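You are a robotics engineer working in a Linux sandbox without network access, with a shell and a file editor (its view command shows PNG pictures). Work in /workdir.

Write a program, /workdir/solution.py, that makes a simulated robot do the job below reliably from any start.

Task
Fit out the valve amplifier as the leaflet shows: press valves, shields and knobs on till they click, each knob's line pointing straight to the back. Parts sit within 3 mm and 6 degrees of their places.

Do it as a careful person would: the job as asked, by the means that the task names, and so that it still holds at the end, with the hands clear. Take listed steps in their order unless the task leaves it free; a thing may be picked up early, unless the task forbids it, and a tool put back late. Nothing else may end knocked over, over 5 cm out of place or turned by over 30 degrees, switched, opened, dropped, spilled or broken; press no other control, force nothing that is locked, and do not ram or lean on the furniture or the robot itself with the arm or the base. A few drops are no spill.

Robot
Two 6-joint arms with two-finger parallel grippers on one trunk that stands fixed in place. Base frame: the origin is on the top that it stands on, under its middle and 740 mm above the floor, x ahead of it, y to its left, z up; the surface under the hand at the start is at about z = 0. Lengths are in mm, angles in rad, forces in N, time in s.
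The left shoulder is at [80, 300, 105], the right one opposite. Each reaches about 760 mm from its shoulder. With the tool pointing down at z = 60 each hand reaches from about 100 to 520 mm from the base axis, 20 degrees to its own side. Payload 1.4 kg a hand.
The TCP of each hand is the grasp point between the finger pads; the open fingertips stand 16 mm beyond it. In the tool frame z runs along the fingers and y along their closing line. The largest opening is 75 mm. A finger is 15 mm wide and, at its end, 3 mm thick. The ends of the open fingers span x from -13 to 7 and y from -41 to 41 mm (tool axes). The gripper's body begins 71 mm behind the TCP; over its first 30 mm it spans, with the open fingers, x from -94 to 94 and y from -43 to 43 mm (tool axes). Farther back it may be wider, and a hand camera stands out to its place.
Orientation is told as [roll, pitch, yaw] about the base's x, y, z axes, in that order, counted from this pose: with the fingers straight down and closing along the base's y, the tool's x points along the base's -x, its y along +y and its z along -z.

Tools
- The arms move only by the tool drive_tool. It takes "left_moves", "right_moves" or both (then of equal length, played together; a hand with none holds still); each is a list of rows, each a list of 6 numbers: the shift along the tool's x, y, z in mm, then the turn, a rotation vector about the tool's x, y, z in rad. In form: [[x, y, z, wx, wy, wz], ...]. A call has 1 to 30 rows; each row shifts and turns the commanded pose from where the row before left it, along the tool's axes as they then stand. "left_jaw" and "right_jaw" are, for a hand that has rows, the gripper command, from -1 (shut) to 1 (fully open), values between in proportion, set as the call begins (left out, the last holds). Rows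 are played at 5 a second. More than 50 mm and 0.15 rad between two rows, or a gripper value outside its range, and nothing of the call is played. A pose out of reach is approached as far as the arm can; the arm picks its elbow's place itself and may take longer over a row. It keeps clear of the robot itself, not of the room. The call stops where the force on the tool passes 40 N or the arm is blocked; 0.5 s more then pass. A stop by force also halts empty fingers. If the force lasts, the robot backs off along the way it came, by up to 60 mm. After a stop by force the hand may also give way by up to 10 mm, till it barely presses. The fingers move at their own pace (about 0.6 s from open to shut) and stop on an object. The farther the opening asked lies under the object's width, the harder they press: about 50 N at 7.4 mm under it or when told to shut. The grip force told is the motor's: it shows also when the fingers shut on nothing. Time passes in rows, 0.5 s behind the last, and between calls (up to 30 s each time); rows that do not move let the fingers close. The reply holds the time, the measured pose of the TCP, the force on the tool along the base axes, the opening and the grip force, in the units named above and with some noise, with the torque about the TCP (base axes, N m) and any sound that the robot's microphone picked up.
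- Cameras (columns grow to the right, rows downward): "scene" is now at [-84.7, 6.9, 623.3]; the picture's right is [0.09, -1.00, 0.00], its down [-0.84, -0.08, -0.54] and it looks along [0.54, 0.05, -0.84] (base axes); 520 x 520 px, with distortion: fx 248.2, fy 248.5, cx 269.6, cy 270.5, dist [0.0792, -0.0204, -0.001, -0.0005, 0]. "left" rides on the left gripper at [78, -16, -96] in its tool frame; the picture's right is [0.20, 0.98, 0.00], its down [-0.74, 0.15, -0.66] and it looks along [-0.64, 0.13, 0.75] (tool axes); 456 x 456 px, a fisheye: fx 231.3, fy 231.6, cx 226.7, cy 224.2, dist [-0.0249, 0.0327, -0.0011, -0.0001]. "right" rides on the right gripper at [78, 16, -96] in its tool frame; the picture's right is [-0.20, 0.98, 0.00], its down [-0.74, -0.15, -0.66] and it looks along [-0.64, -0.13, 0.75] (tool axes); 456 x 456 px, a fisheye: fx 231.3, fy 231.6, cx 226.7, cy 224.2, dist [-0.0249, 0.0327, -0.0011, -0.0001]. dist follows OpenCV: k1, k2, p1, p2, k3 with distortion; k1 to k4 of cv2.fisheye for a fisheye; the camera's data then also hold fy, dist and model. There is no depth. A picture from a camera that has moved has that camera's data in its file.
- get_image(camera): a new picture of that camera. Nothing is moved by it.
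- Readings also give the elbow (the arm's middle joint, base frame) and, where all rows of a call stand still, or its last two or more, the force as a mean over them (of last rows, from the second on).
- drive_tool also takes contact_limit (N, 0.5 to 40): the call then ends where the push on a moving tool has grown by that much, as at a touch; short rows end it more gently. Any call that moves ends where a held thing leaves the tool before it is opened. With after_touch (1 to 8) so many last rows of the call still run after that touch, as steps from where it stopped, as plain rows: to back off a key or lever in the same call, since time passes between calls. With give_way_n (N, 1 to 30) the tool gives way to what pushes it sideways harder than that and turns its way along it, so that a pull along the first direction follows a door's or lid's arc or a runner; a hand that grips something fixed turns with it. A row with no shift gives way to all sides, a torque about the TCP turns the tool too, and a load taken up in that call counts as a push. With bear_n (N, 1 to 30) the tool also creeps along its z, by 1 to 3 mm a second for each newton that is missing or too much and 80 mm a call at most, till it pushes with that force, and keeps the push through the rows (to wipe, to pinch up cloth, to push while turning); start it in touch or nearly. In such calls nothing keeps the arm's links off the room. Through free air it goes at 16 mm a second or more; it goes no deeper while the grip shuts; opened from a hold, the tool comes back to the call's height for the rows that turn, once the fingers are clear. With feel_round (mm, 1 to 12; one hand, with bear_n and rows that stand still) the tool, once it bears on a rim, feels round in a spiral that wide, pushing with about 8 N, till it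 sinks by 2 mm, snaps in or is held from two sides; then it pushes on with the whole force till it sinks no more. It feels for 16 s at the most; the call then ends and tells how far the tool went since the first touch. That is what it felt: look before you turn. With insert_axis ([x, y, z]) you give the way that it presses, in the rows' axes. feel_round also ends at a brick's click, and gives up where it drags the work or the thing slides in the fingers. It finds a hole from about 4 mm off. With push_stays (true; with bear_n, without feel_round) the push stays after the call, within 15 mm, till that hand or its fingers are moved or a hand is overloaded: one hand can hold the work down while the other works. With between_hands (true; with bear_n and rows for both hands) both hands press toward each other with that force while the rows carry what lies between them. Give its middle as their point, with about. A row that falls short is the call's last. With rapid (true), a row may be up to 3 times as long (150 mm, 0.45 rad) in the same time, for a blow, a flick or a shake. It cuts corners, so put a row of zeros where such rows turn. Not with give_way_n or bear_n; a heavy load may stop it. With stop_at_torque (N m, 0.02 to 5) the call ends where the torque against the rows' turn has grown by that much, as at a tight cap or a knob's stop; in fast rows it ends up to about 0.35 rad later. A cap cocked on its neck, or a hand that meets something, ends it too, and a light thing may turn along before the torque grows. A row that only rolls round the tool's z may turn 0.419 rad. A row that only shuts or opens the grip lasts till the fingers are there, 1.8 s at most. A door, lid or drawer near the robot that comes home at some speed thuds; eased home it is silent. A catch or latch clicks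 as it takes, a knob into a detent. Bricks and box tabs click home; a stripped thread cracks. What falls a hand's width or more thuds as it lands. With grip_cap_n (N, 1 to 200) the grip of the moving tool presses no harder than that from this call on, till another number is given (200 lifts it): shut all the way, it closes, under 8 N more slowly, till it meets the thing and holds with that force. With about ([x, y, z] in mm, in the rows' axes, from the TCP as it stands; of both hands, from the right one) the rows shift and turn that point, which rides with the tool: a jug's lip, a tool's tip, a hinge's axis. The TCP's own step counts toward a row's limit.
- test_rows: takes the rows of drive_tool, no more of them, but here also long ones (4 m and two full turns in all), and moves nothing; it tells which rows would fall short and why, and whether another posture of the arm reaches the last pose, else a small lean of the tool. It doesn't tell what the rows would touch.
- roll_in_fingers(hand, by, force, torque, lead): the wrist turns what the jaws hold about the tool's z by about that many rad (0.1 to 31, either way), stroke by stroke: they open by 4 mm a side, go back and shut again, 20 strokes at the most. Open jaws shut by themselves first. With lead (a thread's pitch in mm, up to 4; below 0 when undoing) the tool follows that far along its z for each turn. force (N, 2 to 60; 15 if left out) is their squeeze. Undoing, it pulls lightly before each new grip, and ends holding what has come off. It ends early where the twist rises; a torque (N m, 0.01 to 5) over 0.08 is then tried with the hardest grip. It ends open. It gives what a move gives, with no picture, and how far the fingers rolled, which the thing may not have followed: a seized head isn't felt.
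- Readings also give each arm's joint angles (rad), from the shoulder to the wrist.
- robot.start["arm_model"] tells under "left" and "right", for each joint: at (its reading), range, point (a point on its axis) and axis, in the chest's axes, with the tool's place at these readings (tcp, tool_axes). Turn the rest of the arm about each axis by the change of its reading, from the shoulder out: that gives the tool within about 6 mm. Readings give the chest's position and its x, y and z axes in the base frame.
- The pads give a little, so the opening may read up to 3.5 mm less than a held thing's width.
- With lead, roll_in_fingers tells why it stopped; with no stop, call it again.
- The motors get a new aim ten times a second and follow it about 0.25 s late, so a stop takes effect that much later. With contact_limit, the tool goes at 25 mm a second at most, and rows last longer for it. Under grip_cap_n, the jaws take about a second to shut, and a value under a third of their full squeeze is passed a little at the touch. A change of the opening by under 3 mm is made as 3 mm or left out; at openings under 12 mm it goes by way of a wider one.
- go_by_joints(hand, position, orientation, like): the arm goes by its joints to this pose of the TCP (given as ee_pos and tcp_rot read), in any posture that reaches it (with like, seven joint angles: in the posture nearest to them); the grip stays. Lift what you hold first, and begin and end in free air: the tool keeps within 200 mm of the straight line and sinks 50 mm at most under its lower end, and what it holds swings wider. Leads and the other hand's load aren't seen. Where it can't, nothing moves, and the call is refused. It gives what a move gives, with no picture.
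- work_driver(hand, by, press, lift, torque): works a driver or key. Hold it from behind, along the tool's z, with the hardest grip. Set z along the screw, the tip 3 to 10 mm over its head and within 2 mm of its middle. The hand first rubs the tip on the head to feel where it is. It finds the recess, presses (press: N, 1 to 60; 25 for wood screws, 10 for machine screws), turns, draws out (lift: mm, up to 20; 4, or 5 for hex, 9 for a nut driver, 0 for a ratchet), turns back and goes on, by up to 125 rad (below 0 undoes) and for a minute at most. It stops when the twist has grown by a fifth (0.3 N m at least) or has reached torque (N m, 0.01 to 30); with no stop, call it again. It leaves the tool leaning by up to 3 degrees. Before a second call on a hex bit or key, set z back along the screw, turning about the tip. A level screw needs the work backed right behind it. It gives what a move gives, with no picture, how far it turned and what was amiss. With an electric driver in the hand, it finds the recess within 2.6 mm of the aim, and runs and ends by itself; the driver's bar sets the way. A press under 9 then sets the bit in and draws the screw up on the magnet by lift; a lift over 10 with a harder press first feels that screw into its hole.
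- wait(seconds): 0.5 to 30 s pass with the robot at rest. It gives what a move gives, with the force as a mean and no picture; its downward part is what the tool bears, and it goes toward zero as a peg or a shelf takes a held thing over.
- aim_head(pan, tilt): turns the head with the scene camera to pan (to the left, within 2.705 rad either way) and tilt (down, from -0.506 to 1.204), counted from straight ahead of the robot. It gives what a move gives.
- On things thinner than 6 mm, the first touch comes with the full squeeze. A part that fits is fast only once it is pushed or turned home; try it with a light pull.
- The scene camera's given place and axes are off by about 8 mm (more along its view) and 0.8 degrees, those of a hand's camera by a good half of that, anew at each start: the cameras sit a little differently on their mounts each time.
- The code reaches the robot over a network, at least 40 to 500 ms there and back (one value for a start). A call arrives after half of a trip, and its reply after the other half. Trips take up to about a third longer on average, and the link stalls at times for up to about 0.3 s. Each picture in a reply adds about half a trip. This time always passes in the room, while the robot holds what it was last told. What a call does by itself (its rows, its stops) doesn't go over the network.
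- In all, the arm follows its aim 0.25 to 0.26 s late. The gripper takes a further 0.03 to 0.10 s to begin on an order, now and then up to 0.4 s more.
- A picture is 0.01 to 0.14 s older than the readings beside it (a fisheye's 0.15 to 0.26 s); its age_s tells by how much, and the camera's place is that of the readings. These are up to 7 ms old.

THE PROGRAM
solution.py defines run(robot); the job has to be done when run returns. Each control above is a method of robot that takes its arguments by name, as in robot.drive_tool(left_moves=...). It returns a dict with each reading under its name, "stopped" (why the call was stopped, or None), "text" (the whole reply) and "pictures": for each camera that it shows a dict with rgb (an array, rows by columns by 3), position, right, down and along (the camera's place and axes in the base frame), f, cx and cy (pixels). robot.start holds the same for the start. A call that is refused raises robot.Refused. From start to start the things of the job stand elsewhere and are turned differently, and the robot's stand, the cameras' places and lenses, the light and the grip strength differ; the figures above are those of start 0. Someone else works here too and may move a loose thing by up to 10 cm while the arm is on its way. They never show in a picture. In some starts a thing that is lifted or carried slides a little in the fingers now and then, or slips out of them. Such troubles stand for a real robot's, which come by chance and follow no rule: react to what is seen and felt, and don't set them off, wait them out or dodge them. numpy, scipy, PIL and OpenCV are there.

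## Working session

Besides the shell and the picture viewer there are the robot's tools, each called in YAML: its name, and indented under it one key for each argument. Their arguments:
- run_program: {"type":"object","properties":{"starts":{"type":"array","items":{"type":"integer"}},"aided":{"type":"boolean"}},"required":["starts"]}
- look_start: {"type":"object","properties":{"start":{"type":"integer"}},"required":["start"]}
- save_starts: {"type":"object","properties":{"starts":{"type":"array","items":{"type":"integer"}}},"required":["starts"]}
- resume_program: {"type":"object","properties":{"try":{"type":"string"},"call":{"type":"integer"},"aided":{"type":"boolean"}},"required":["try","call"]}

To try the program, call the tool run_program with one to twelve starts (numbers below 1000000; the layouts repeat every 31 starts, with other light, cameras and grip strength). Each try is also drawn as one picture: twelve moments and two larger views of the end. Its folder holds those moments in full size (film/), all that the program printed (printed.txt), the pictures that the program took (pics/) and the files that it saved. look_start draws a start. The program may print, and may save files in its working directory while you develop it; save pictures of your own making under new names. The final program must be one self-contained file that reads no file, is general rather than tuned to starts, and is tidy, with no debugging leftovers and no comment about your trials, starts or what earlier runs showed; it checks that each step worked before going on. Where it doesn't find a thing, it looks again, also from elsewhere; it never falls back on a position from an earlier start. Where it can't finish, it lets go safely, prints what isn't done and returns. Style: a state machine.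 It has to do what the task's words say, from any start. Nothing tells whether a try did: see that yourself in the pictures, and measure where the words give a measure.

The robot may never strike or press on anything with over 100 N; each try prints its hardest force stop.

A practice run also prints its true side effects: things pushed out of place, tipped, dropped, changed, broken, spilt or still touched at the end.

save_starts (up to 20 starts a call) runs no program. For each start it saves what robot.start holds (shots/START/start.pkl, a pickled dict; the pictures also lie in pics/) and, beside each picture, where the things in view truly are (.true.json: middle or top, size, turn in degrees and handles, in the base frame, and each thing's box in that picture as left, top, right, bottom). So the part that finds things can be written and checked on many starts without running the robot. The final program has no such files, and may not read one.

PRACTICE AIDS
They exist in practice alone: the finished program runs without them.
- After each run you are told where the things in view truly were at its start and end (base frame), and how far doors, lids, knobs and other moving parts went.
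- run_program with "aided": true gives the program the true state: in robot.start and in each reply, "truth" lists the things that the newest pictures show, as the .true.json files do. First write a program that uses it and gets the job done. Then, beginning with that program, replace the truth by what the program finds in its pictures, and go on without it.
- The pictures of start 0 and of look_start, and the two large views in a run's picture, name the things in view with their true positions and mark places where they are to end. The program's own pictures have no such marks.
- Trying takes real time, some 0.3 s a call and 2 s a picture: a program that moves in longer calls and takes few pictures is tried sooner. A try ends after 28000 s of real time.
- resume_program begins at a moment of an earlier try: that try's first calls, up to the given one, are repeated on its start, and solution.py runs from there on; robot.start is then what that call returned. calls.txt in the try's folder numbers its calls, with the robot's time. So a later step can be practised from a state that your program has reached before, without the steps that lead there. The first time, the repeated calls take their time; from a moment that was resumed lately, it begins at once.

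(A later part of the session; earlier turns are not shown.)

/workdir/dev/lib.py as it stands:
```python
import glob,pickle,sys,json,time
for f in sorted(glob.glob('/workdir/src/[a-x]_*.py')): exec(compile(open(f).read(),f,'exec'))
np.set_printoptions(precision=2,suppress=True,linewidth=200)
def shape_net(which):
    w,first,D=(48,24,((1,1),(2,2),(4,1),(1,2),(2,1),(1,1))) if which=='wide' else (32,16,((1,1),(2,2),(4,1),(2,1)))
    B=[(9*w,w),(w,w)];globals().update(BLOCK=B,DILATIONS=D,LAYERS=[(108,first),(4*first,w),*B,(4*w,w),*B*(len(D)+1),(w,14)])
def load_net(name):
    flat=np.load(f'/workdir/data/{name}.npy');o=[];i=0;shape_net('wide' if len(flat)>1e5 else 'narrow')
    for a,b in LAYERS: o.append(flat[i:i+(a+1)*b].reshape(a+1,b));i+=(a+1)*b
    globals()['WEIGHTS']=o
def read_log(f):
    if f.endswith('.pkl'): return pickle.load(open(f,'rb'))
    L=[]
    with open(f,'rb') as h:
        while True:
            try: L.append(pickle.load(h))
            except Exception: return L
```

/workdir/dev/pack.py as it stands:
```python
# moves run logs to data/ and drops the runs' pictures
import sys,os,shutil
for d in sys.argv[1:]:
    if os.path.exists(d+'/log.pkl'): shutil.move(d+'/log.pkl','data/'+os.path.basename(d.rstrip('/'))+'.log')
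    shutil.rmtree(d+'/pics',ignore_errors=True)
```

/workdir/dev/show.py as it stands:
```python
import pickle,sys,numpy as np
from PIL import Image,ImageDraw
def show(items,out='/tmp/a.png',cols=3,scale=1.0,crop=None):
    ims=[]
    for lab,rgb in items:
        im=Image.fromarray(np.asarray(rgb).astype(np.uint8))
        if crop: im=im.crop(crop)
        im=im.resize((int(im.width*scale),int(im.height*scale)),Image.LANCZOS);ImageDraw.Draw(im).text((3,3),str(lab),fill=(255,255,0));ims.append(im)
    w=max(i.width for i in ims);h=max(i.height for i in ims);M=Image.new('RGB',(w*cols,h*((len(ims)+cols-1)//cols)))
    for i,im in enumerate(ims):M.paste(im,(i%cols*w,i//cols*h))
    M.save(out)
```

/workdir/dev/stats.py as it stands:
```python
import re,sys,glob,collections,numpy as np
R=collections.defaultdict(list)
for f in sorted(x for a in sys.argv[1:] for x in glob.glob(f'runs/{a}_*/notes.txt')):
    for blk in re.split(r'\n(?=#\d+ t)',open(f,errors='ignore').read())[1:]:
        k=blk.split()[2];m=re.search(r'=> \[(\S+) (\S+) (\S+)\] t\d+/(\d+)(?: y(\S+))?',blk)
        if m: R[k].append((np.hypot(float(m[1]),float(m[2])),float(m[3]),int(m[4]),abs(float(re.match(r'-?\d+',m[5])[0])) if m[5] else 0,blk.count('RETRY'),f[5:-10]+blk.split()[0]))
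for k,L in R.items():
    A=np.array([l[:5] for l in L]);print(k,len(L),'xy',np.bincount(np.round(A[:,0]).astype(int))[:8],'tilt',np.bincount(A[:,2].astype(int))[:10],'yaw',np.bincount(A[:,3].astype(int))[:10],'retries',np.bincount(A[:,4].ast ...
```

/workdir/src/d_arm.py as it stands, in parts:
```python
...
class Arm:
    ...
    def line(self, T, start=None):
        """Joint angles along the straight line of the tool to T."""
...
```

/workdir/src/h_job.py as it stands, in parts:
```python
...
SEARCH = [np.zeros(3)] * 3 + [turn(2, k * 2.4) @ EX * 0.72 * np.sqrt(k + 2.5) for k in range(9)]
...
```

run_program:
  starts: [203,215,212,186,196,209,188,190,191,192,194,197]
  aided: true

```text
start 203: the program ran to its end; ended at 2739 s after 1608 calls; force stops 1, the hardest at 40 N; side effects: none; picture: runs/033_start203/film.png
truly, at the start (base frame, mm): small preamp valve middle [163.0, 331.0, 10.0], turned 14.0 degrees; small preamp valve middle [156.0, 221.0, 10.0], turned 48.0 degrees; small preamp valve middle [251.0, 186.0, 39.0], turned -92.0 degrees; valve shield middle [312.0, -263.0, 23.0], turned 13.0 degrees; valve shield middle [327.0, -345.0, 40.0], turned -90.0 degrees; valve shield middle [246.0, -268.0, 23.0], turned -44.0 degrees; power valve middle [323.0, 245.0, 53.0], turned -92.0 degrees; power valve middle [321.0, 183.0, 53.0], turned -92.0 degrees; rectifier valve middle [325.0, 307.0, 55.0], turned -92.0 degrees; control knob middle [262.0, -322.0, 18.0], turned 166.0 degrees; control knob middle [255.0, -368.0, 18.0], turned -90.0 degrees; control knob middle [255.0, -414.0, 18.0], turned -90.0 degrees; valve board middle [281.0, 247.0, 11.0], turned -92.0 degrees; knob board middle [285.0, -345.0, 5.0],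 turned -90.0 degrees; red patch plug middle [444.0, -465.0, 7.0], turned -90.0 degrees; red patch lead middle [329.0, -485.0, 3.0]
truly, at the end (base frame, mm): valve shield middle [285.0, -50.0, 87.0], turned 165.0 degrees; valve shield middle [285.0, 5.0, 87.0], turned -102.0 degrees; valve shield middle [285.0, -105.0, 87.0], turned -130.0 degrees; power valve middle [341.0, -49.0, 98.0], turned 178.0 degrees; power valve middle [341.0, -105.0, 98.0], turned 137.0 degrees; rectifier valve middle [341.0, 5.0, 100.0], turned 171.0 degrees; control knob middle [225.0, 55.0, 66.0], turned -90.0 degrees; control knob middle [225.0, -155.0, 66.0], turned -90.0 degrees; control knob middle [225.0, -15.0, 66.0], turned -90.0 degrees; control knob middle [225.0, -85.0, 66.0], turned -92.0 degrees; red patch lead middle [329.0, -485.0, 3.0]; blue patch lead middle [329.0, -555.0, 3.0]; knob board middle [285.0, -345.0, 5.0], turned -90.0 degrees; red patch plug middle [444.0, -505.0, 7.0], turned -90.0 degrees; blue patch plug middle [444.0, -535.0, 7.0], turned -90.0 degrees; red patch plug middle [444.0, -465.0, 7.0], turned -90.0 degrees

start 215: the program ran to its end; ended at 1980 s after 1090 calls; force stops 0; side effects: none; picture: runs/033_start215/film.png
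truly, at the start (base frame, mm): small preamp valve middle [257.0, 307.0, 39.0], turned -90.0 degrees; small preamp valve middle [257.0, 245.0, 39.0], turned -90.0 degrees; small preamp valve middle [155.0, 247.0, 10.0], turned -126.0 degrees; valve shield middle [340.0, -298.0, 23.0], turned 113.0 degrees; valve shield middle [379.0, -395.0, 20.0], turned -2.0 degrees; valve shield middle [327.0, -407.0, 40.0], turned -90.0 degrees; power valve middle [327.0, 245.0, 53.0], turned -90.0 degrees; power valve middle [327.0, 183.0, 53.0], turned -90.0 degrees; rectifier valve middle [327.0, 307.0, 55.0], turned -90.0 degrees; control knob middle [255.0, -276.0, 18.0], turned -90.0 degrees; control knob middle [278.0, -410.0, 18.0], turned 69.0 degrees; control knob middle [160.0, -373.0, 9.0], turned -33.0 degrees; control knob middle [188.0, -424.0, 9.0], turned -48.0 degrees; valve board middle [285.0, 245.0, 11.0], turned -90.0 degrees; blue patch lead middle [329.0, -555.0, 3.0]; red patch lead middle [329.0, -485.0, 3.0]
truly, at the end (base frame, mm): valve shield middle [285.0, -50.0, 87.0], turned 156.0 degrees; valve shield middle [285.0, -105.0, 87.0], turned -95.0 degrees; valve shield middle [285.0, 5.0, 87.0], turned -104.0 degrees; power valve middle [341.0, -50.0, 98.0], turned -165.0 degrees; power valve middle [341.0, -105.0, 98.0], turned -55.0 degrees; rectifier valve middle [341.0, 5.0, 100.0], turned 121.0 degrees; control knob middle [225.0, -155.0, 66.0], turned -91.0 degrees; control knob middle [225.0, 55.0, 66.0], turned -89.0 degrees; control knob middle [225.0, -15.0, 66.0], turned -91.0 degrees; control knob middle [225.0, -85.0, 66.0], turned -93.0 degrees; red patch lead middle [329.0, -485.0, 3.0]; blue patch lead middle [329.0, -555.0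, 3.0]; knob board middle [285.0, -345.0, 5.0], turned -90.0 degrees; red patch plug middle [444.0, -505.0, 7.0], turned -90.0 degrees; blue patch plug middle [444.0, -535.0, 7.0], turned -90.0 degrees; red patch plug middle [444.0, -465.0, 7.0], turned -90.0 degrees

start 212: the program ran to its end; ended at 2474 s after 1129 calls; force stops 0; side effects: none; picture: runs/033_start212/film.png
truly, at the start (base frame, mm): small preamp valve middle [130.0, 284.0, 10.0], turned 153.0 degrees; small preamp valve middle [207.0, 195.0, 39.0], turned -90.0 degrees; small preamp valve middle [207.0, 133.0, 39.0], turned -90.0 degrees; valve shield middle [252.0, -306.0, 23.0], turned 5.0 degrees; valve shield middle [431.0, -337.0, 14.0], turned -3.0 degrees; valve shield middle [251.0, -476.0, 23.0], turned 18.0 degrees; power valve middle [277.0, 195.0, 53.0], turned -90.0 degrees; power valve middle [277.0, 133.0, 53.0], turned -90.0 degrees; rectifier valve middle [277.0, 257.0, 55.0], turned -90.0 degrees; control knob middle [205.0, -326.0, 18.0], turned -90.0 degrees; control knob middle [166.0, -472.0, 18.0], turned -161.0 degrees; control knob middle [218.0, -381.0, 18.0], turned -20.0 degrees; control knob middle [118.0, -468.0, 9.0], turned -10.0 degrees; amplifier leaflet middle [542.0, -185.0, 133.0], turned -90.0 degrees; valve board middle [235.0, 195.0, 11.0], turned -90.0 degrees; knob board middle [235.0, -395.0, 5.0], turned -90.0 degrees
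truly, at the end (base frame, mm): valve shield middle [235.0, -155.0, 87.0], turned -45.0 degrees; valve shield middle [235.0, -100.0, 87.0], turned 112.0 degrees; valve shield middle [235.0, -45.0, 87.0], turned -91.0 degrees; power valve middle [291.0, -100.0, 98.0], turned -175.0 degrees; power valve middle [291.0, -155.0, 98.0], turned -60.0 degrees; rectifier valve middle [291.0, -44.0, 100.0], turned 118.0 degrees; control knob middle [175.0, 5.0, 66.0], turned -95.0 degrees; control knob middle [175.0, -135.0, 66.0], turned -90.0 degrees; control knob middle [175.0, -65.0, 66.0], turned -90.0 degrees; control knob middle [175.0, -205.0, 66.0], turned -89.0 degrees; red patch lead middle [279.0, -535.0, 3.0]; knob board middle [235.0, -395.0, 5.0], turned -90.0 degrees; blue patch lead middle [279.0, -605.0, 3.0]; red patch plug middle [394.0, -515.0, 7.0], turned -90.0 degrees; red patch plug middle [394.0, -555.0, 7.0], turned -90.0 degrees; blue patch plug middle [394.0, -585.0, 7.0], turned -90.0 degrees

start 186: the program ran to its end; ended at 2327 s after 1273 calls; force stops 0; side effects: none; picture: runs/033_start186/film.png
truly, at the start (base frame, mm): small preamp valve middle [259.0, 407.0, 39.0], turned -89.0 degrees; small preamp valve middle [260.0, 345.0, 39.0], turned -89.0 degrees; small preamp valve middle [262.0, 283.0, 39.0], turned -89.0 degrees; valve shield middle [358.0, -158.0, 23.0], turned 143.0 degrees; valve shield middle [325.0, -257.0, 23.0], turned -138.0 degrees; valve shield middle [325.0, -337.0, 23.0], turned -178.0 degrees; power valve middle [330.0, 346.0, 53.0], turned -89.0 degrees; power valve middle [331.0, 284.0, 53.0], turned -89.0 degrees; rectifier valve middle [329.0, 408.0, 55.0], turned -89.0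 degrees; control knob middle [255.0, -176.0, 18.0], turned -90.0 degrees; control knob middle [255.0, -222.0, 18.0], turned -90.0 degrees; control knob middle [181.0, -280.0, 12.0], turned -76.0 degrees; control knob middle [255.0, -314.0, 18.0], turned -90.0 degrees; red patch plug middle [444.0, -365.0, 7.0], turned -90.0 degrees; valve board middle [288.0, 346.0, 11.0], turned -89.0 degrees; red patch plug middle [444.0, -405.0, 7.0], turned -90.0 degrees
truly, at the end (base frame, mm): valve shield middle [285.0, -5.0, 87.0], turned -125.0 degrees; valve shield middle [285.0, 50.0, 87.0], turned -157.0 degrees; valve shield middle [285.0, 105.0, 87.0], turned -146.0 degrees; power valve middle [341.0, -5.0, 98.0], turned -175.0 degrees; power valve middle [341.0, 50.0, 98.0], turned -169.0 degrees; rectifier valve middle [341.0, 105.0, 100.0], turned 149.0 degrees; control knob middle [225.0, 85.0, 66.0], turned -89.0 degrees; control knob middle [225.0, 155.0, 66.0], turned -90.0 degrees; control knob middle [225.0, -55.0, 66.0], turned -90.0 degrees; control knob middle [225.0, 15.0, 66.0], turned -90.0 degrees; blue patch lead middle [329.0, -455.0, 3.0]; red patch lead middle [329.0, -385.0, 3.0]; valve board middle [289.0, 345.0, 11.0], turned -89.0 degrees; blue patch plug middle [444.0, -475.0, 7.0], turned -90.0 degrees; blue patch plug middle [444.0, -435.0, 7.0], turned -90.0 degrees; red patch plug middle [444.0, -405.0, 7.0], turned -90.0 degrees

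start 196: the program ran to its end; ended at 1831 s after 1027 calls; force stops 1, the hardest at 40 N; side effects: none; picture: runs/033_start196/film.png
truly, at the start (base frame, mm): small preamp valve middle [257.0, 307.0, 39.0], turned -90.0 degrees; small preamp valve middle [257.0, 245.0, 39.0], turned -90.0 degrees; small preamp valve middle [131.0, 302.0, 10.0], turned -169.0 degrees; valve shield middle [335.0, -278.0, 23.0], turned -84.0 degrees; valve shield middle [327.0, -345.0, 40.0], turned -90.0 degrees; valve shield middle [374.0, -398.0, 21.0], turned -58.0 degrees; power valve middle [327.0, 245.0, 53.0], turned -90.0 degrees; power valve middle [199.0, 257.0, 22.0], turned -173.0 degrees; rectifier valve middle [327.0, 307.0, 55.0], turned -90.0 degrees; control knob middle [255.0, -276.0, 18.0], turned -90.0 degrees; control knob middle [280.0, -322.0, 18.0], turned -61.0 degrees; control knob middle [255.0, -368.0, 18.0], turned -90.0 degrees; valve board middle [285.0, 245.0, 11.0], turned -90.0 degrees; knob board middle [285.0, -345.0, 5.0], turned -90.0 degrees; red patch plug middle [444.0, -465.0, 7.0], turned -90.0 degrees; red patch lead middle [329.0, -485.0, 3.0]
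truly, at the end (base frame, mm): valve shield middle [285.0, -50.0, 87.0], turned -103.0 degrees; valve shield middle [285.0, 5.0, 87.0], turned -100.0 degrees; valve shield middle [285.0, -105.0, 87.0], turned 66.0 degrees; power valve middle [341.0, -105.0, 98.0], turned -163.0 degrees; power valve middle [341.0, -50.0, 98.0], turned 73.0 degrees; rectifier valve middle [341.0, 5.0, 100.0], turned 133.0 degrees; control knob middle [225.0, -15.0, 66.0], turned -90.0 degrees; control knob middle [225.0, 55.0, 66.0], turned -90.0 degrees; control knob middle [225.0, -85.0, 66.0], turned -90.0 degrees; control knob middle [225.0, -155.0, 66.0], turned -90.0 degrees; red patch lead middle [329.0, -485.0, 3.0]; blue patch lead middle [329.0, -555.0, 3.0]; knob board middle [285.0, -345.0, 5.0], turned -90.0 degrees; red patch plug middle [444.0, -505.0, 7.0], turned -90.0 degrees; blue patch plug middle [444.0, -535.0, 7.0], turned -90.0 degrees; red patch plug middle [444.0, -465.0, 7.0], turned -90.0 degrees

start 209: the program ran to its end; ended at 2223 s after 1186 calls; force stops 0; side effects: none; picture: runs/033_start209/film.png
truly, at the start (base frame, mm): small preamp valve middle [257.0, 307.0, 39.0], turned -90.0 degrees; small preamp valve middle [148.0, 200.0, 10.0], turned -137.0 degrees; small preamp valve middle [257.0, 183.0, 39.0], turned -90.0 degrees; valve shield middle [327.0, -301.0, 23.0], turned -67.0 degrees; valve shield middle [203.0, -457.0, 14.0], turned -116.0 degrees; valve shield middle [293.0, -426.0, 23.0], turned 62.0 degrees; power valve middle [327.0, 245.0, 53.0], turned -90.0 degrees; power valve middle [327.0, 183.0, 53.0], turned -90.0 degrees; rectifier valve middle [327.0, 307.0, 55.0], turned -90.0 degrees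; control knob middle [255.0, -276.0, 18.0], turned -90.0 degrees; control knob middle [255.0, -322.0, 18.0], turned -90.0 degrees; control knob middle [266.0, -373.0, 18.0], turned 22.0 degrees; control knob middle [211.0, -381.0, 18.0], turned 99.0 degrees; valve board middle [285.0, 245.0, 11.0], turned -90.0 degrees; knob board middle [285.0, -345.0, 5.0], turned -90.0 degrees; red patch plug middle [444.0, -465.0, 7.0], turned -90.0 degrees
truly, at the end (base frame, mm): valve shield middle [285.0, -50.0, 87.0], turned -107.0 degrees; valve shield middle [285.0, -105.0, 87.0], turned -136.0 degrees; valve shield middle [285.0, 5.0, 87.0], turned -166.0 degrees; power valve middle [341.0, -50.0, 98.0], turned -162.0 degrees; power valve middle [341.0, -105.0, 98.0], turned -36.0 degrees; rectifier valve middle [341.0, 5.0, 100.0], turned 122.0 degrees; control knob middle [225.0, 55.0, 66.0], turned -92.0 degrees; control knob middle [225.0, -15.0, 66.0], turned -90.0 degrees; control knob middle [225.0, -155.0, 66.0], turned -90.0 degrees; control knob middle [225.0, -85.0, 66.0], turned -91.0 degrees; red patch lead middle [329.0, -485.0, 3.0]; blue patch lead middle [329.0, -555.0, 3.0]; knob board middle [285.0, -345.0, 5.0], turned -90.0 degrees; red patch plug middle [444.0, -505.0, 7.0], turned -90.0 degrees; red patch plug middle [444.0, -465.0, 7.0], turned -90.0 degrees; blue patch plug middle [444.0, -535.0, 7.0], turned -90.0 degrees

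start 188: the program ran to its end; ended at 2164 s after 1145 calls; force stops 0; side effects: none; picture: runs/033_start188/film.png
truly, at the start (base frame, mm): small preamp valve middle [173.0, 257.0, 19.0], turned 44.0 degrees; small preamp valve middle [211.0, 194.0, 39.0], turned -90.0 degrees; small preamp valve middle [211.0, 132.0, 39.0], turned -90.0 degrees; valve shield middle [294.0, -288.0, 14.0], turned 84.0 degrees; valve shield middle [317.0, -406.0, 23.0], turned 108.0 degrees; valve shield middle [286.0, -467.0, 23.0], turned -126.0 degrees; power valve middle [281.0, 193.0, 53.0], turned -90.0 degrees; power valve middle [281.0, 131.0, 53.0], turned -90.0 degrees; rectifier valve middle [281.0, 255.0, 55.0], turned -90.0 degrees; control knob middle [206.0, -463.0, 18.0], turned 5.0 degrees; control knob middle [264.0, -362.0, 18.0], turned -152.0 degrees; control knob middle [206.0, -417.0, 18.0], turned -93.0 degrees; control knob middle [119.0, -450.0, 9.0], turned -162.0 degrees; valve board middle [239.0, 193.0, 11.0], turned -90.0 degrees; knob board middle [237.0, -395.0, 5.0], turned -93.0 degrees; amplifier leaflet middle [545.0, -100.0, 133.0], turned -90.0 degrees
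truly, at the end (base frame, mm): valve shield middle [235.0, -155.0, 87.0], turned -40.0 degrees; valve shield middle [235.0, -45.0, 87.0], turned -114.0 degrees; valve shield middle [235.0, -100.0, 87.0], turned 158.0 degrees; power valve middle [291.0, -155.0, 98.0], turned -50.0 degrees; power valve middle [291.0, -100.0, 98.0], turned -175.0 degrees; rectifier valve middle [291.0, -45.0, 100.0], turned 117.0 degrees; control knob middle [175.0, -65.0, 66.0], turned -90.0 degrees; control knob middle [175.0, -205.0, 66.0], turned -90.0 degrees; control knob middle [175.0, 5.0, 66.0], turned -90.0 degrees; control knob middle [175.0, -135.0, 66.0], turned -91.0 degrees; red patch lead middle [279.0, -535.0, 3.0]; knob board middle [238.0, -395.0, 5.0], turned -93.0 degrees; blue patch lead middle [279.0, -605.0, 3.0]; red patch plug middle [394.0, -515.0, 7.0], turned -90.0 degrees; red patch plug middle [394.0, -555.0, 7.0], turned -90.0 degrees; blue patch plug middle [394.0, -585.0, 7.0], turned -90.0 degrees

start 190: the program ran to its end; ended at 2052 s after 1145 calls; force stops 0; side effects: none; picture: runs/033_start190/film.png
truly, at the start (base frame, mm): small preamp valve middle [250.0, 304.0, 39.0], turned -91.0 degrees; small preamp valve middle [248.0, 242.0, 39.0], turned -91.0 degrees; small preamp valve middle [210.0, 329.0, 19.0], turned 40.0 degrees; valve shield middle [312.0, -273.0, 23.0], turned -171.0 degrees; valve shield middle [440.0, -351.0, 14.0], turned -170.0 degrees; valve shield middle [327.0, -407.0, 40.0], turned -90.0 degrees; power valve middle [318.0, 241.0, 53.0], turned -91.0 degrees; power valve middle [316.0, 179.0, 53.0], turned -91.0 degrees; rectifier valve middle [319.0, 303.0, 55.0], turned -91.0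 degrees; control knob middle [255.0, -276.0, 18.0], turned -90.0 degrees; control knob middle [255.0, -322.0, 18.0], turned -90.0 degrees; control knob middle [309.0, -321.0, 18.0], turned -101.0 degrees; control knob middle [197.0, -399.0, 15.0], turned 61.0 degrees; knob board middle [285.0, -345.0, 5.0], turned -90.0 degrees; valve board middle [276.0, 242.0, 11.0], turned -91.0 degrees; red patch plug middle [444.0, -465.0, 7.0], turned -90.0 degrees
truly, at the end (base frame, mm): valve shield middle [285.0, -105.0, 87.0], turned -121.0 degrees; valve shield middle [285.0, -50.0, 87.0], turned 26.0 degrees; valve shield middle [285.0, 5.0, 87.0], turned -95.0 degrees; power valve middle [341.0, -105.0, 98.0], turned -158.0 degrees; power valve middle [341.0, -50.0, 98.0], turned -165.0 degrees; rectifier valve middle [341.0, 5.0, 100.0], turned 138.0 degrees; control knob middle [225.0, -15.0, 66.0], turned -92.0 degrees; control knob middle [225.0, -85.0, 66.0], turned -90.0 degrees; control knob middle [225.0, 55.0, 66.0], turned -90.0 degrees; control knob middle [225.0, -155.0, 66.0], turned -91.0 degrees; red patch lead middle [329.0, -485.0, 3.0]; blue patch lead middle [329.0, -555.0, 3.0]; knob board middle [285.0, -345.0, 5.0], turned -90.0 degrees; red patch plug middle [444.0, -505.0, 7.0], turned -90.0 degrees; blue patch plug middle [444.0, -535.0, 7.0], turned -90.0 degrees; red patch plug middle [444.0, -465.0, 7.0], turned -90.0 degrees

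start 191: the program ran to its end; ended at 1857 s after 1014 calls; force stops 0; side effects: none; picture: runs/033_start191/film.png
truly, at the start (base frame, mm): small preamp valve middle [257.0, 307.0, 39.0], turned -90.0 degrees; small preamp valve middle [257.0, 245.0, 39.0], turned -90.0 degrees; small preamp valve middle [147.0, 256.0, 10.0], turned 0.0 degrees; valve shield middle [373.0, -300.0, 22.0], turned -3.0 degrees; valve shield middle [320.0, -329.0, 23.0], turned -40.0 degrees; valve shield middle [359.0, -407.0, 23.0], turned -37.0 degrees; power valve middle [327.0, 245.0, 53.0], turned -90.0 degrees; power valve middle [327.0, 183.0, 53.0], turned -90.0 degrees; rectifier valve middle [327.0, 307.0, 55.0], turned -90.0 degrees; control knob middle [278.0, -278.0, 18.0], turned -77.0 degrees; control knob middle [255.0, -368.0, 18.0], turned -90.0 degrees; control knob middle [255.0, -414.0, 18.0], turned -90.0 degrees; valve board middle [285.0, 245.0, 11.0], turned -90.0 degrees; knob board middle [285.0, -345.0, 5.0], turned -90.0 degrees; red patch plug middle [444.0, -465.0, 7.0], turned -90.0 degrees; red patch lead middle [329.0, -485.0, 3.0]
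truly, at the end (base frame, mm): valve shield middle [285.0, -50.0, 87.0], turned -124.0 degrees; valve shield middle [285.0, 5.0, 87.0], turned -155.0 degrees; valve shield middle [285.0, -105.0, 87.0], turned -166.0 degrees; power valve middle [341.0, -50.0, 98.0], turned -171.0 degrees; power valve middle [341.0, -105.0, 98.0], turned -172.0 degrees; rectifier valve middle [341.0, 5.0, 100.0], turned 130.0 degrees; control knob middle [225.0, -155.0, 66.0], turned -91.0 degrees; control knob middle [225.0, -85.0, 66.0], turned -90.0 degrees; control knob middle [225.0, -15.0, 66.0], turned -89.0 degrees; control knob middle [225.0, 55.0, 66.0], turned -89.0 degrees; red patch lead middle [329.0, -485.0, 3.0]; blue patch lead middle [329.0, -555.0, 3.0]; knob board middle [285.0, -345.0, 5.0], turned -90.0 degrees; red patch plug middle [444.0, -505.0, 7.0], turned -90.0 degrees; red patch plug middle [444.0, -465.0, 7.0], turned -90.0 degrees; blue patch plug middle [444.0, -535.0, 7.0], turned -90.0 degrees

start 192: the program ran to its end; ended at 1923 s after 1078 calls; force stops 0; side effects: none; picture: runs/033_start192/film.png
truly, at the start (base frame, mm): small preamp valve middle [257.0, 307.0, 39.0], turned -90.0 degrees; small preamp valve middle [257.0, 245.0, 39.0], turned -90.0 degrees; small preamp valve middle [215.0, 293.0, 19.0], turned 25.0 degrees; valve shield middle [354.0, -303.0, 23.0], turned 42.0 degrees; valve shield middle [122.0, -520.0, 14.0], turned -134.0 degrees; valve shield middle [339.0, -411.0, 23.0], turned 62.0 degrees; power valve middle [327.0, 245.0, 53.0], turned -90.0 degrees; power valve middle [327.0, 183.0, 53.0], turned -90.0 degrees; rectifier valve middle [327.0, 307.0, 55.0], turned -90.0 degrees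; control knob middle [252.0, -277.0, 18.0], turned -90.0 degrees; control knob middle [288.0, -324.0, 18.0], turned 152.0 degrees; control knob middle [212.0, -394.0, 18.0], turned -95.0 degrees; control knob middle [252.0, -415.0, 18.0], turned -90.0 degrees; valve board middle [285.0, 245.0, 11.0], turned -90.0 degrees; knob board middle [282.0, -346.0, 5.0], turned -90.0 degrees; red patch plug middle [444.0, -465.0, 7.0], turned -90.0 degrees
truly, at the end (base frame, mm): valve shield middle [285.0, 5.0, 87.0], turned 175.0 degrees; valve shield middle [285.0, -50.0, 87.0], turned -91.0 degrees; valve shield middle [285.0, -105.0, 87.0], turned -138.0 degrees; power valve middle [341.0, -50.0, 98.0], turned 174.0 degrees; power valve middle [341.0, -105.0, 98.0], turned -159.0 degrees; rectifier valve middle [341.0, 5.0, 100.0], turned 140.0 degrees; control knob middle [225.0, 55.0, 66.0], turned -90.0 degrees; control knob middle [225.0, -155.0, 66.0], turned -92.0 degrees; control knob middle [225.0, -85.0, 66.0], turned -90.0 degrees; control knob middle [225.0, -15.0, 66.0], turned -90.0 degrees; red patch lead middle [329.0, -485.0, 3.0]; blue patch lead middle [329.0, -555.0, 3.0]; knob board middle [282.0, -346.0, 5.0], turned -90.0 degrees; red patch plug middle [444.0, -505.0, 7.0], turned -90.0 degrees; blue patch plug middle [444.0, -535.0, 7.0], turned -90.0 degrees; red patch plug middle [444.0, -465.0, 7.0], turned -90.0 degrees

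start 194: the program ran to its end; ended at 2070 s after 1161 calls; force stops 0; side effects: none; picture: runs/033_start194/film.png
truly, at the start (base frame, mm): small preamp valve middle [157.0, 316.0, 10.0], turned 32.0 degrees; small preamp valve middle [257.0, 245.0, 39.0], turned -90.0 degrees; small preamp valve middle [190.0, 292.0, 15.0], turned 131.0 degrees; valve shield middle [317.0, -262.0, 23.0], turned 158.0 degrees; valve shield middle [277.0, -432.0, 23.0], turned 50.0 degrees; valve shield middle [377.0, -318.0, 21.0], turned -2.0 degrees; power valve middle [327.0, 245.0, 53.0], turned -90.0 degrees; power valve middle [327.0, 183.0, 53.0], turned -90.0 degrees; rectifier valve middle [327.0, 307.0, 55.0], turned -90.0 degrees; control knob middle [255.0, -276.0, 18.0], turned -90.0 degrees; control knob middle [308.0, -334.0, 18.0], turned 117.0 degrees; control knob middle [212.0, -382.0, 18.0], turned -109.0 degrees; valve board middle [285.0, 245.0, 11.0], turned -90.0 degrees; knob board middle [285.0, -345.0, 5.0], turned -90.0 degrees; red patch plug middle [444.0, -465.0, 7.0], turned -90.0 degrees; red patch lead middle [329.0, -485.0, 3.0]
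truly, at the end (base frame, mm): valve shield middle [285.0, 5.0, 87.0], turned 171.0 degrees; valve shield middle [285.0, -50.0, 87.0], turned -177.0 degrees; valve shield middle [285.0, -105.0, 87.0], turned 162.0 degrees; power valve middle [341.0, -105.0, 98.0], turned -69.0 degrees; power valve middle [341.0, -50.0, 98.0], turned -177.0 degrees; rectifier valve middle [341.0, 5.0, 100.0], turned 159.0 degrees; control knob middle [225.0, -15.0, 66.0], turned -91.0 degrees; control knob middle [225.0, 55.0, 66.0], turned -90.0 degrees; control knob middle [225.0, -155.0, 66.0], turned -89.0 degrees; control knob middle [225.0, -85.0, 66.0], turned -90.0 degrees; red patch lead middle [329.0, -485.0, 3.0]; blue patch lead middle [329.0, -555.0, 3.0]; knob board middle [285.0, -345.0, 5.0], turned -90.0 degrees; red patch plug middle [444.0, -505.0, 7.0], turned -90.0 degrees; blue patch plug middle [444.0, -535.0, 7.0], turned -90.0 degrees; red patch plug middle [444.0, -465.0, 7.0], turned -90.0 degrees

start 197: the program ran to its end; ended at 2136 s after 1038 calls; force stops 0; side effects: none; picture: runs/033_start197/film.png
truly, at the start (base frame, mm): small preamp valve middle [176.0, 425.0, 10.0], turned -173.0 degrees; small preamp valve middle [260.0, 338.0, 39.0], turned -91.0 degrees; small preamp valve middle [259.0, 276.0, 39.0], turned -91.0 degrees; valve shield middle [326.0, -156.0, 23.0], turned 128.0 degrees; valve shield middle [349.0, -254.0, 23.0], turned -116.0 degrees; valve shield middle [373.0, -310.0, 21.0], turned -57.0 degrees; power valve middle [330.0, 337.0, 53.0], turned -91.0 degrees; power valve middle [329.0, 275.0, 53.0], turned -91.0 degrees; rectifier valve middle [332.0, 399.0, 55.0], turned -91.0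 degrees; control knob middle [255.0, -176.0, 18.0], turned -90.0 degrees; control knob middle [274.0, -238.0, 18.0], turned 85.0 degrees; control knob middle [179.0, -311.0, 9.0], turned 123.0 degrees; control knob middle [255.0, -314.0, 18.0], turned -90.0 degrees; red patch plug middle [444.0, -365.0, 7.0], turned -90.0 degrees; valve board middle [288.0, 338.0, 11.0], turned -91.0 degrees; red patch plug middle [444.0, -405.0, 7.0], turned -90.0 degrees
truly, at the end (base frame, mm): valve shield middle [285.0, 50.0, 87.0], turned -109.0 degrees; valve shield middle [285.0, -5.0, 87.0], turned 163.0 degrees; valve shield middle [285.0, 105.0, 87.0], turned -141.0 degrees; power valve middle [341.0, 50.0, 98.0], turned 165.0 degrees; power valve middle [341.0, -4.0, 98.0], turned 98.0 degrees; rectifier valve middle [341.0, 105.0, 100.0], turned 110.0 degrees; control knob middle [225.0, -55.0, 66.0], turned -90.0 degrees; control knob middle [225.0, 155.0, 66.0], turned -91.0 degrees; control knob middle [225.0, 85.0, 66.0], turned -90.0 degrees; control knob middle [225.0, 15.0, 66.0], turned -92.0 degrees; blue patch lead middle [329.0, -455.0, 3.0]; valve board middle [289.0, 338.0, 11.0], turned -91.0 degrees; red patch lead middle [329.0, -385.0, 3.0]; blue patch plug middle [444.0, -475.0, 7.0], turned -90.0 degrees; blue patch plug middle [444.0, -435.0, 7.0], turned -90.0 degrees; red patch plug middle [444.0, -405.0, 7.0], turned -90.0 degrees
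```

```bash
cd /workdir; cat > dev/sum.sh <<'E'
r=$1
for d in runs/${r}_start*; do echo $d $(tail -2 $d/notes.txt | cut -c1-100); done
cat runs/${r}_start*/notes.txt | grep -o 'Setback in .*' | sed 's/[0-9]\+/N/g' | cut -c1-110 | sort | uniq -c | sort -rn
cat runs/${r}_start*/notes.txt | grep -o 'A [a-z ]* is not .*\|A knob.s line.*\|HEARD([a-z ]*' | cut -c1-50 | sort | uniq -c; python3 dev/stats.py $r
for d in runs/${r}_start*; do grep -v '^  !!' $d/notes.txt | grep -v '^$' | grep -B1 'Setback\|SEARCH\|LEFT.*LEFT\|is not\|does not point' | sed -e 's/=> \[[^]]*\] t[0-9/]*//' -e "s/^/${d##*start} /" | grep -v ' --$' | cut -c1-${W:-330} ; done
E
bash dev/sum.sh 033;  grep knob runs/033_start212/notes.txt | cut -c1-400; grep REVIEW runs/033_start212/notes.txt
```

```text
runs/033_start186 All valves, shields and knobs are fitted. calls 1099 pictures 352 minutes 29 cpu 233
runs/033_start188 All valves, shields and knobs are fitted. calls 969 pictures 339 minutes 26 cpu 212
runs/033_start190 All valves, shields and knobs are fitted. calls 979 pictures 328 minutes 25 cpu 207
runs/033_start191 All valves, shields and knobs are fitted. calls 853 pictures 300 minutes 24 cpu 204
runs/033_start192 All valves, shields and knobs are fitted. calls 920 pictures 312 minutes 26 cpu 210
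runs/033_start194 All valves, shields and knobs are fitted. calls 989 pictures 329 minutes 25 cpu 211
runs/033_start196 All valves, shields and knobs are fitted. calls 862 pictures 308 minutes 24 cpu 202
runs/033_start197 All valves, shields and knobs are fitted. calls 876 pictures 304 minutes 26 cpu 208
runs/033_start203 All valves, shields and knobs are fitted. calls 1407 pictures 455 minutes 35 cpu 287
runs/033_start209 All valves, shields and knobs are fitted. calls 1012 pictures 331 minutes 26 cpu 223
runs/033_start212 All valves, shields and knobs are fitted. calls 950 pictures 324 minutes 27 cpu 211
runs/033_start215 All valves, shields and knobs are fitted. calls 935 pictures 320 minutes 26 cpu 211
      4 Setback in pick: the left hand does not get to its place
      2 Setback in pick: the shield is not where it was
      1 Setback in retry: the right arm was stopped: stopped in row N (right hand): the force on the tool passed its l
      1 Setback in pick: the right arm does not get that far
      1 Setback in pick: the left arm does not get that far
      1 Setback in make_plan: no grasp reaches the shield
      1 HEARD(pop align 
      1 HEARD(pop lift 
rectif 12 xy [5 7] tilt [ 1 10  1] yaw [12] retries [10  2] []
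power 24 xy [16  8] tilt [13 10  1] yaw [24] retries [22  2] []
preamp 36 xy [22 11  3] tilt [ 7 18  6  2  2  1] yaw [36] retries [34  2] ['033_start192#137']
shield 36 xy [36] tilt [36] yaw [36] retries [34  1  0  0  1] []
knob 48 xy [48] tilt [48] yaw [27 14  5  1  0  1] retries [43  2  2  0  0  0  0  0  0  1] ['033_start212#256']
188 #172 t1087 shield [81, -307, 23] [-0.9 -0.7 -0.0] t90/89 r16@-45 rest0 toRest PUT [0.6 2.2 2.0] t0/0
188 #183 t1161 shield [59, -188, 14] [-0.0 0.4 0.0] t90/90Setback in make_plan: no grasp reaches the shield
194 #143 t890 preamp [-128, 367, 11] [0.1 1.1 0.5] t90/91 l23@60 seat
194  MISS 2.5 [  8.3  10.5 -10. ] dz 14.4 lead [0.0, 0.0, 0.0, 0.0, 0.0, 0.0] q [-0.59, 0.07, 0.85, 1.2, 0.39, 0.45] low 14.7Setback in pick: the left arm does not get that far
203 #141 t859 preamp [-123, 383, 10] [-0.8 1.8 0.5] t90/89 l15@68 seat (shift 4 line_up) | al [0.1 0.2 1.4] t2/1 SNAP 17 
203 #164 t997 preamp [-130, 272, 11] [-1.2 0.5 0.5] t90/91 l24@-90 rest90 MISS 2.5 [ 7.1 -3.  -8.3] dz 6.8 lead [-6.0, -11.0, 41.0, -67.0, 58.0, 31.0] q [-1.18, -0.29, 0.94, 1.05, 0.27, -0.55] low 5.6Setback in pick: the left hand does not get to its place
203 #169 t1040 preamp [-130, 272, 10] [-0.8 0.5 0.5] t90/91 l22@-90 rest90 MISS 2.5 [ 6.3 -3.6 -8.4] dz 6.7 lead [8.0, -6.0, 40.0, -64.0, 59.0, 35.0] q [-1.18, -0.3, 0.94, 1.04, 0.27, -0.55] low 5.6Setback in pick: the left hand does not get to its place
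203 #174 t1084 preamp [-130, 272, 10] [-1.3 0.7 0.5] t90/91 l24@-90 rest90 MISS 2.5 [ 2.5 -3.9 -5.1] dz 3.3 lead [-5.0, -3.0, 31.0, -36.0, 47.0, -3.0] q [-1.21, -0.27, 0.94, 1.03, 0.3, -0.59] low 1.7Setback in pick: the left hand does not get to its place
203 #179 t1128 preamp [-129, 272, 10] [-0.3 0.6 0.5] t90/91 l23@-90 rest90 MISS 2.5 [ 7.1 -5.4 -4.9] dz 2.8 lead [11.0, 6.0, 25.0, -43.0, 65.0, 17.0] q [-1.16, -0.26, 0.93, 1.02, 0.26, -0.56] low 1.7Setback in pick: the left hand does not get to its place
203 #322 t2047 knob [-154, -320, 9] [0.2 -0.8 0.0] t0/0 y-0 r12@-7 seat
203 Setback in pick: the right arm does not get that far
203 #325 t2068 knob [-29, -365, 18] [1.1 -0.6 0.0] t0/0 y1 r7@15 seat | al [1.1 -1.1 -0.9] t2/2 y2 RETRY | al [0.1 -0.6 -0.9] t2/6 y3
203 Setback in retry: the right arm was stopped: stopped in row 2 (right hand): the force on the tool passed its limit at 40 N (the readings are from after the stop); the commanded pose is now the measured one
212 #169 t1318 shield [1, 54, 88] [0.6 -0.5 0.1] t0/0 r8@15 seat SNAP 23 
212 #184 t1443 shield [20, -185, 14] [-0.3 -0.2 0.0] t90/90 r32@-180 rest90Setback in pick: the shield is not where it was
212 #199 t1565 shield [26, -308, 40] [1.3 0.8 0.0] t0/0 r6@15 seat | al [0.4 0.1 0.3] t1/1 f(-0.3,-0.2,2.6) rub0:2.6 SNAP 19 
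212 #220 t1724 shield [20, -185, 14] [0.1 -0.2 0.0] t90/90 r37@-180 rest90Setback in pick: the shield is not where it was
#256 t1968 knob [-30, -226, 18] [0.1 0.2 0.0] t0/0 y-0 r6@7 seat | al [0.2 0.7 1.0] t2/1 y6 SNAP 15 => [0.0 0.0 0.0] t0/0 y5
#274 t2098 knob [-17, -282, 18] [0.4 -0.5 0.0] t0/0 y-0 r7@7 seat | al [-0.5 -0.4 0.3] t2/1 y0 SNAP 19 => [0.0 0.0 0.0] t0/0 y0
#290 t2219 knob [-69, -373, 18] [0.2 -1.0 0.0] t0/0 y1 r7@7 seat | al [0.2 -0.4 -0.1] t2/3 y-0 SNAP 19 => [0.0 0.0 0.0] t0/0 y0
#306 t2333 knob [-117, -368, 9] [0.0 -0.2 0.0] t0/0 y1 r7@7 seat | al [0.4 -0.6 1.0] t2/2 y-0 SNAP 19 => [0.0 0.0 0.0] t0/0 y-1
All valves, shields and knobs are fitted.
REVIEW t=2460 ['[0.0 0.0 0.0] t0/0 y5', '[0.0 0.0 0.0] t0/0 y0', '[0.0 0.0 0.0] t0/0 y0', '[0.0 0.0 0.0] t0/0 y-1']
```

```bash
cd /workdir; python3 dev/pack.py runs/033_start*; cat dev/v_seq.py; grep -v '^$' runs/033_start203/notes.txt | sed -n '8,40p' | cut -c1-900; python3 dev/v_seq.py 033/203:165,166,170,171,175,176 033/212:185,221
```

```text
exec(open('dev/lib.py').read()); exec(open('dev/truth.py').read())
sys.path.insert(0,'dev')
from show import show
items=[]
for a in sys.argv[1:]:
    r,idx=a.split(':');L=read_log(glob.glob(f'data/{r.replace("/","_start")}.*')[0])
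    for i in map(int,idx.split(',')):
        e=L[i];v=view_of(e);I=np.ascontiguousarray((255*(v.rgb/255)**.75).astype('u1'))
        for t in e['truth']:
            if t['name'] in NAMES: cv2.circle(I,tuple(v.project(t['centre']-e['amp']).round().astype(int).tolist()),2,(0,255,0),-1)
        if e['held']:
            k=next(k for k in KINDS if k.name==e['held'][0]);P=v.project(Part(k,e['held'][3]@e['held'][1]).ends).round().astype(int).tolist();cv2.line(I,tuple(P[0]),tuple(P[1]),(255,0,255),1)
        items.append((f"{r} {i} {e['tag']} {e['cam'][0]} p{e['patches']} w{e['opening']:.0f}",I))
show(items,'/tmp/a.png',cols=min(len(items),4) if len(items)<13 else 5,scale=.8 if len(items)<13 else .65)
#169 t1040 preamp [-130, 272, 10] [-0.8 0.5 0.5] t90/91 l22@-90 rest90 MISS 2.5 [ 6.3 -3.6 -8.4] dz 6.7 lead [8.0, -6.0, 40.0, -64.0, 59.0, 35.0] q [-1.18, -0.3, 0.94, 1.04, 0.27, -0.55] low 5.6Setback in pick: the left hand does not get to its place
#174 t1084 preamp [-130, 272, 10] [-1.3 0.7 0.5] t90/91 l24@-90 rest90 MISS 2.5 [ 2.5 -3.9 -5.1] dz 3.3 lead [-5.0, -3.0, 31.0, -36.0, 47.0, -3.0] q [-1.21, -0.27, 0.94, 1.03, 0.3, -0.59] low 1.7Setback in pick: the left hand does not get to its place
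#179 t1128 preamp [-129, 272, 10] [-0.3 0.6 0.5] t90/91 l23@-90 rest90 MISS 2.5 [ 7.1 -5.4 -4.9] dz 2.8 lead [11.0, 6.0, 25.0, -43.0, 65.0, 17.0] q [-1.16, -0.26, 0.93, 1.02, 0.26, -0.56] low 1.7Setback in pick: the left hand does not get to its place
#184 t1168 preamp [-131, 270, 11] [-1.3 0.3 0.5] t90/91 l24@-90 rest90 toRest PUT [3.9 -1.2 -0.0] t90/91
#193 t1227 preamp [99, 324, 10] [-0.2 1.1 0.5] t90/91 l15@52 seat | al [0.4 1.2 0.2] t1/2 SNAP 17 => [0.0 0.0 0.0] t0/0
#207 t1310 shield [42, -294, 40] [0.1 1.4 -0.0] t0/0 r7@15 seat | al [-0.4 0.2 1.2] t1/1 f(0.3,-0.2,3.8) rub1:0.9 SNAP 19 => [0.0 0.0 0.0] t0/0
#228 t1430 shield [-39, -218, 23] [0.1 0.1 0.0] t90/91 r29@112 rest90 toRest PUT [3.2 -1.4 1.8] t90/90
#239 t1491 shield [27, -214, 23] [-0.4 -0.8 -0.0] t90/89 r19@49 seat | al [1.9 -0.4 -0.5] t1/2 f(0.6,-0.8,3.6) rub1:-0.9 SNAP 17 => [0.0 0.0 0.0] t0/0
#258 t1605 shield [164, -311, 14] [0.8 -0.1 0.0] t90/90 r23@60 seat (shift 5 align) | al [0.6 -0.1 -1.4] t1/2 f(-0.3,1.2,5.3) rub5:3.2 (shift 4 retry) RETRY | al [0.1 -0.3 -0.2] t1/2 f(-0.4,-1.2,3.2) rub0:3.2
  !! press t=1718.6 #278 right q [0.88, -0.66, 1.11, 0.08, -0.28, 0.17] F [0.5, 1.4, 13.8] f 13 | right hand out of reach, approached as far as the arm can: row 2 (row 2: the arm would meet the robot's body; short by 6.0 mm and 0.017 rad)
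 LEFT
#280 t1746 shield [0, -55, 89] [-0.2 -0.0 1.1] t0/0 r8@7 seat SNAP 23 => [0.0 0.0 0.0] t0/0
#290 t1814 knob [-23, -272, 18] [-0.2 -0.2 0.0] t0/0 y0 r7@7 seat | al [0.4 0.5 0.9] t0/1 y0 SNAP 19 => [0.0 0.0 0.0] t0/0 y0
#306 t1948 knob [-30, -319, 18] [-0.1 -0.5 0.0] t0/0 y0 r7@7 seat | al [0.6 0.2 0.6] t0/1 y-0 SNAP 15 => [0.0 0.0 0.0] t0/0 y0
#322 t2047 knob [-154, -320, 9] [0.2 -0.8 0.0] t0/0 y-0 r12@-7 seat
  !! pick t=2053.8 #323 right q [-0.36, -0.47, 0.89, 1.24, -0.08, -0.65] F [2.0, 1.4, 2.6] f 15 | right hand out of reach, approached as far as the arm can: row 3 (row 3: the arm would meet the robot's body; short by 3.0 mm and 0.0 rad)
Setback in pick: the right arm does not get that far
#325 t2068 knob [-29, -365, 18] [1.1 -0.6 0.0] t0/0 y1 r7@15 seat | al [1.1 -1.1 -0.9] t2/2 y2 RETRY | al [0.1 -0.6 -0.9] t2/6 y3
  !! retry t=2164.0 #345 right q [0.87, 0.02, 0.4, 1.15, -0.14, 1.57] F [-0.3, -1.4, 3.6] f 30 | heard: snap / stopped in row 2 (right hand): the force on the tool passed its limit at 40 N (the readings are from after the stop); 
Setback in retry: the right arm was stopped: stopped in row 2 (right hand): the force on the tool passed its limit at 40 N (the readings are from after the stop); the commanded pose is now the measured one
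 HEARD(pop lift #346) | al [-0.6 0.3 0.7] t1/6 y3 RETRY | al [0.2 0.8 0.5] t2/5 y3 RETRY | al [-0.5 0.6 1.3] t2/6 y3 RETRY | al [-0.0 0.4 1.6] t1/6 y3 RETRY | al [-0.2 0.2 0.1] t2/6 y3 RETRY | al [-0.9 -0.2 1.3] t1/5 y3 RETRY | al [-0.7 1.0 0.3] t2/5 y3 RETRY | al [-0.5 0.2 0.8] t1/5 y2 RETRY | al [0.5 0.3 -0.0] t1/4 y2 SNAP 22 => [0.0 0.0 0.0] t0/0 y2
REVIEW t=2559 ['[0.0 0.0 0.0] t0/0 y0', '[0.0 0.0 0.0] t0/0 y0', '[0.0 0.0 0.0] t0/0 y2']
#429 t2585 knob [-154, -319, 9] [0.2 0.4 0.0] t0/0 y-0 r13@-30 rest0 toRest PUT [0.1 -1.5 -0.5] t0/0 y0
#437 t2625 knob [4, -288, 18] [0.0 -0.0 0.0] t0/0 y-0 r7@7 seat | al [0.1 0.1 0.6] t2/2 y-0 SNAP 19 => [0.0 0.0 0.0] t0/0 y0
REVIEW t=2728 ['[0.0 0.0 0.0] t0/0 y0', '[0.0 0.0 0.0] t0/0 y0', '[0.0 0.0 0.0] t0/0 y2', '[0.0 0.0 0.0] t0/0 y0']
All valves, shields and knobs are fitted.
calls 1407 pictures 455 minutes 35 cpu 287
```

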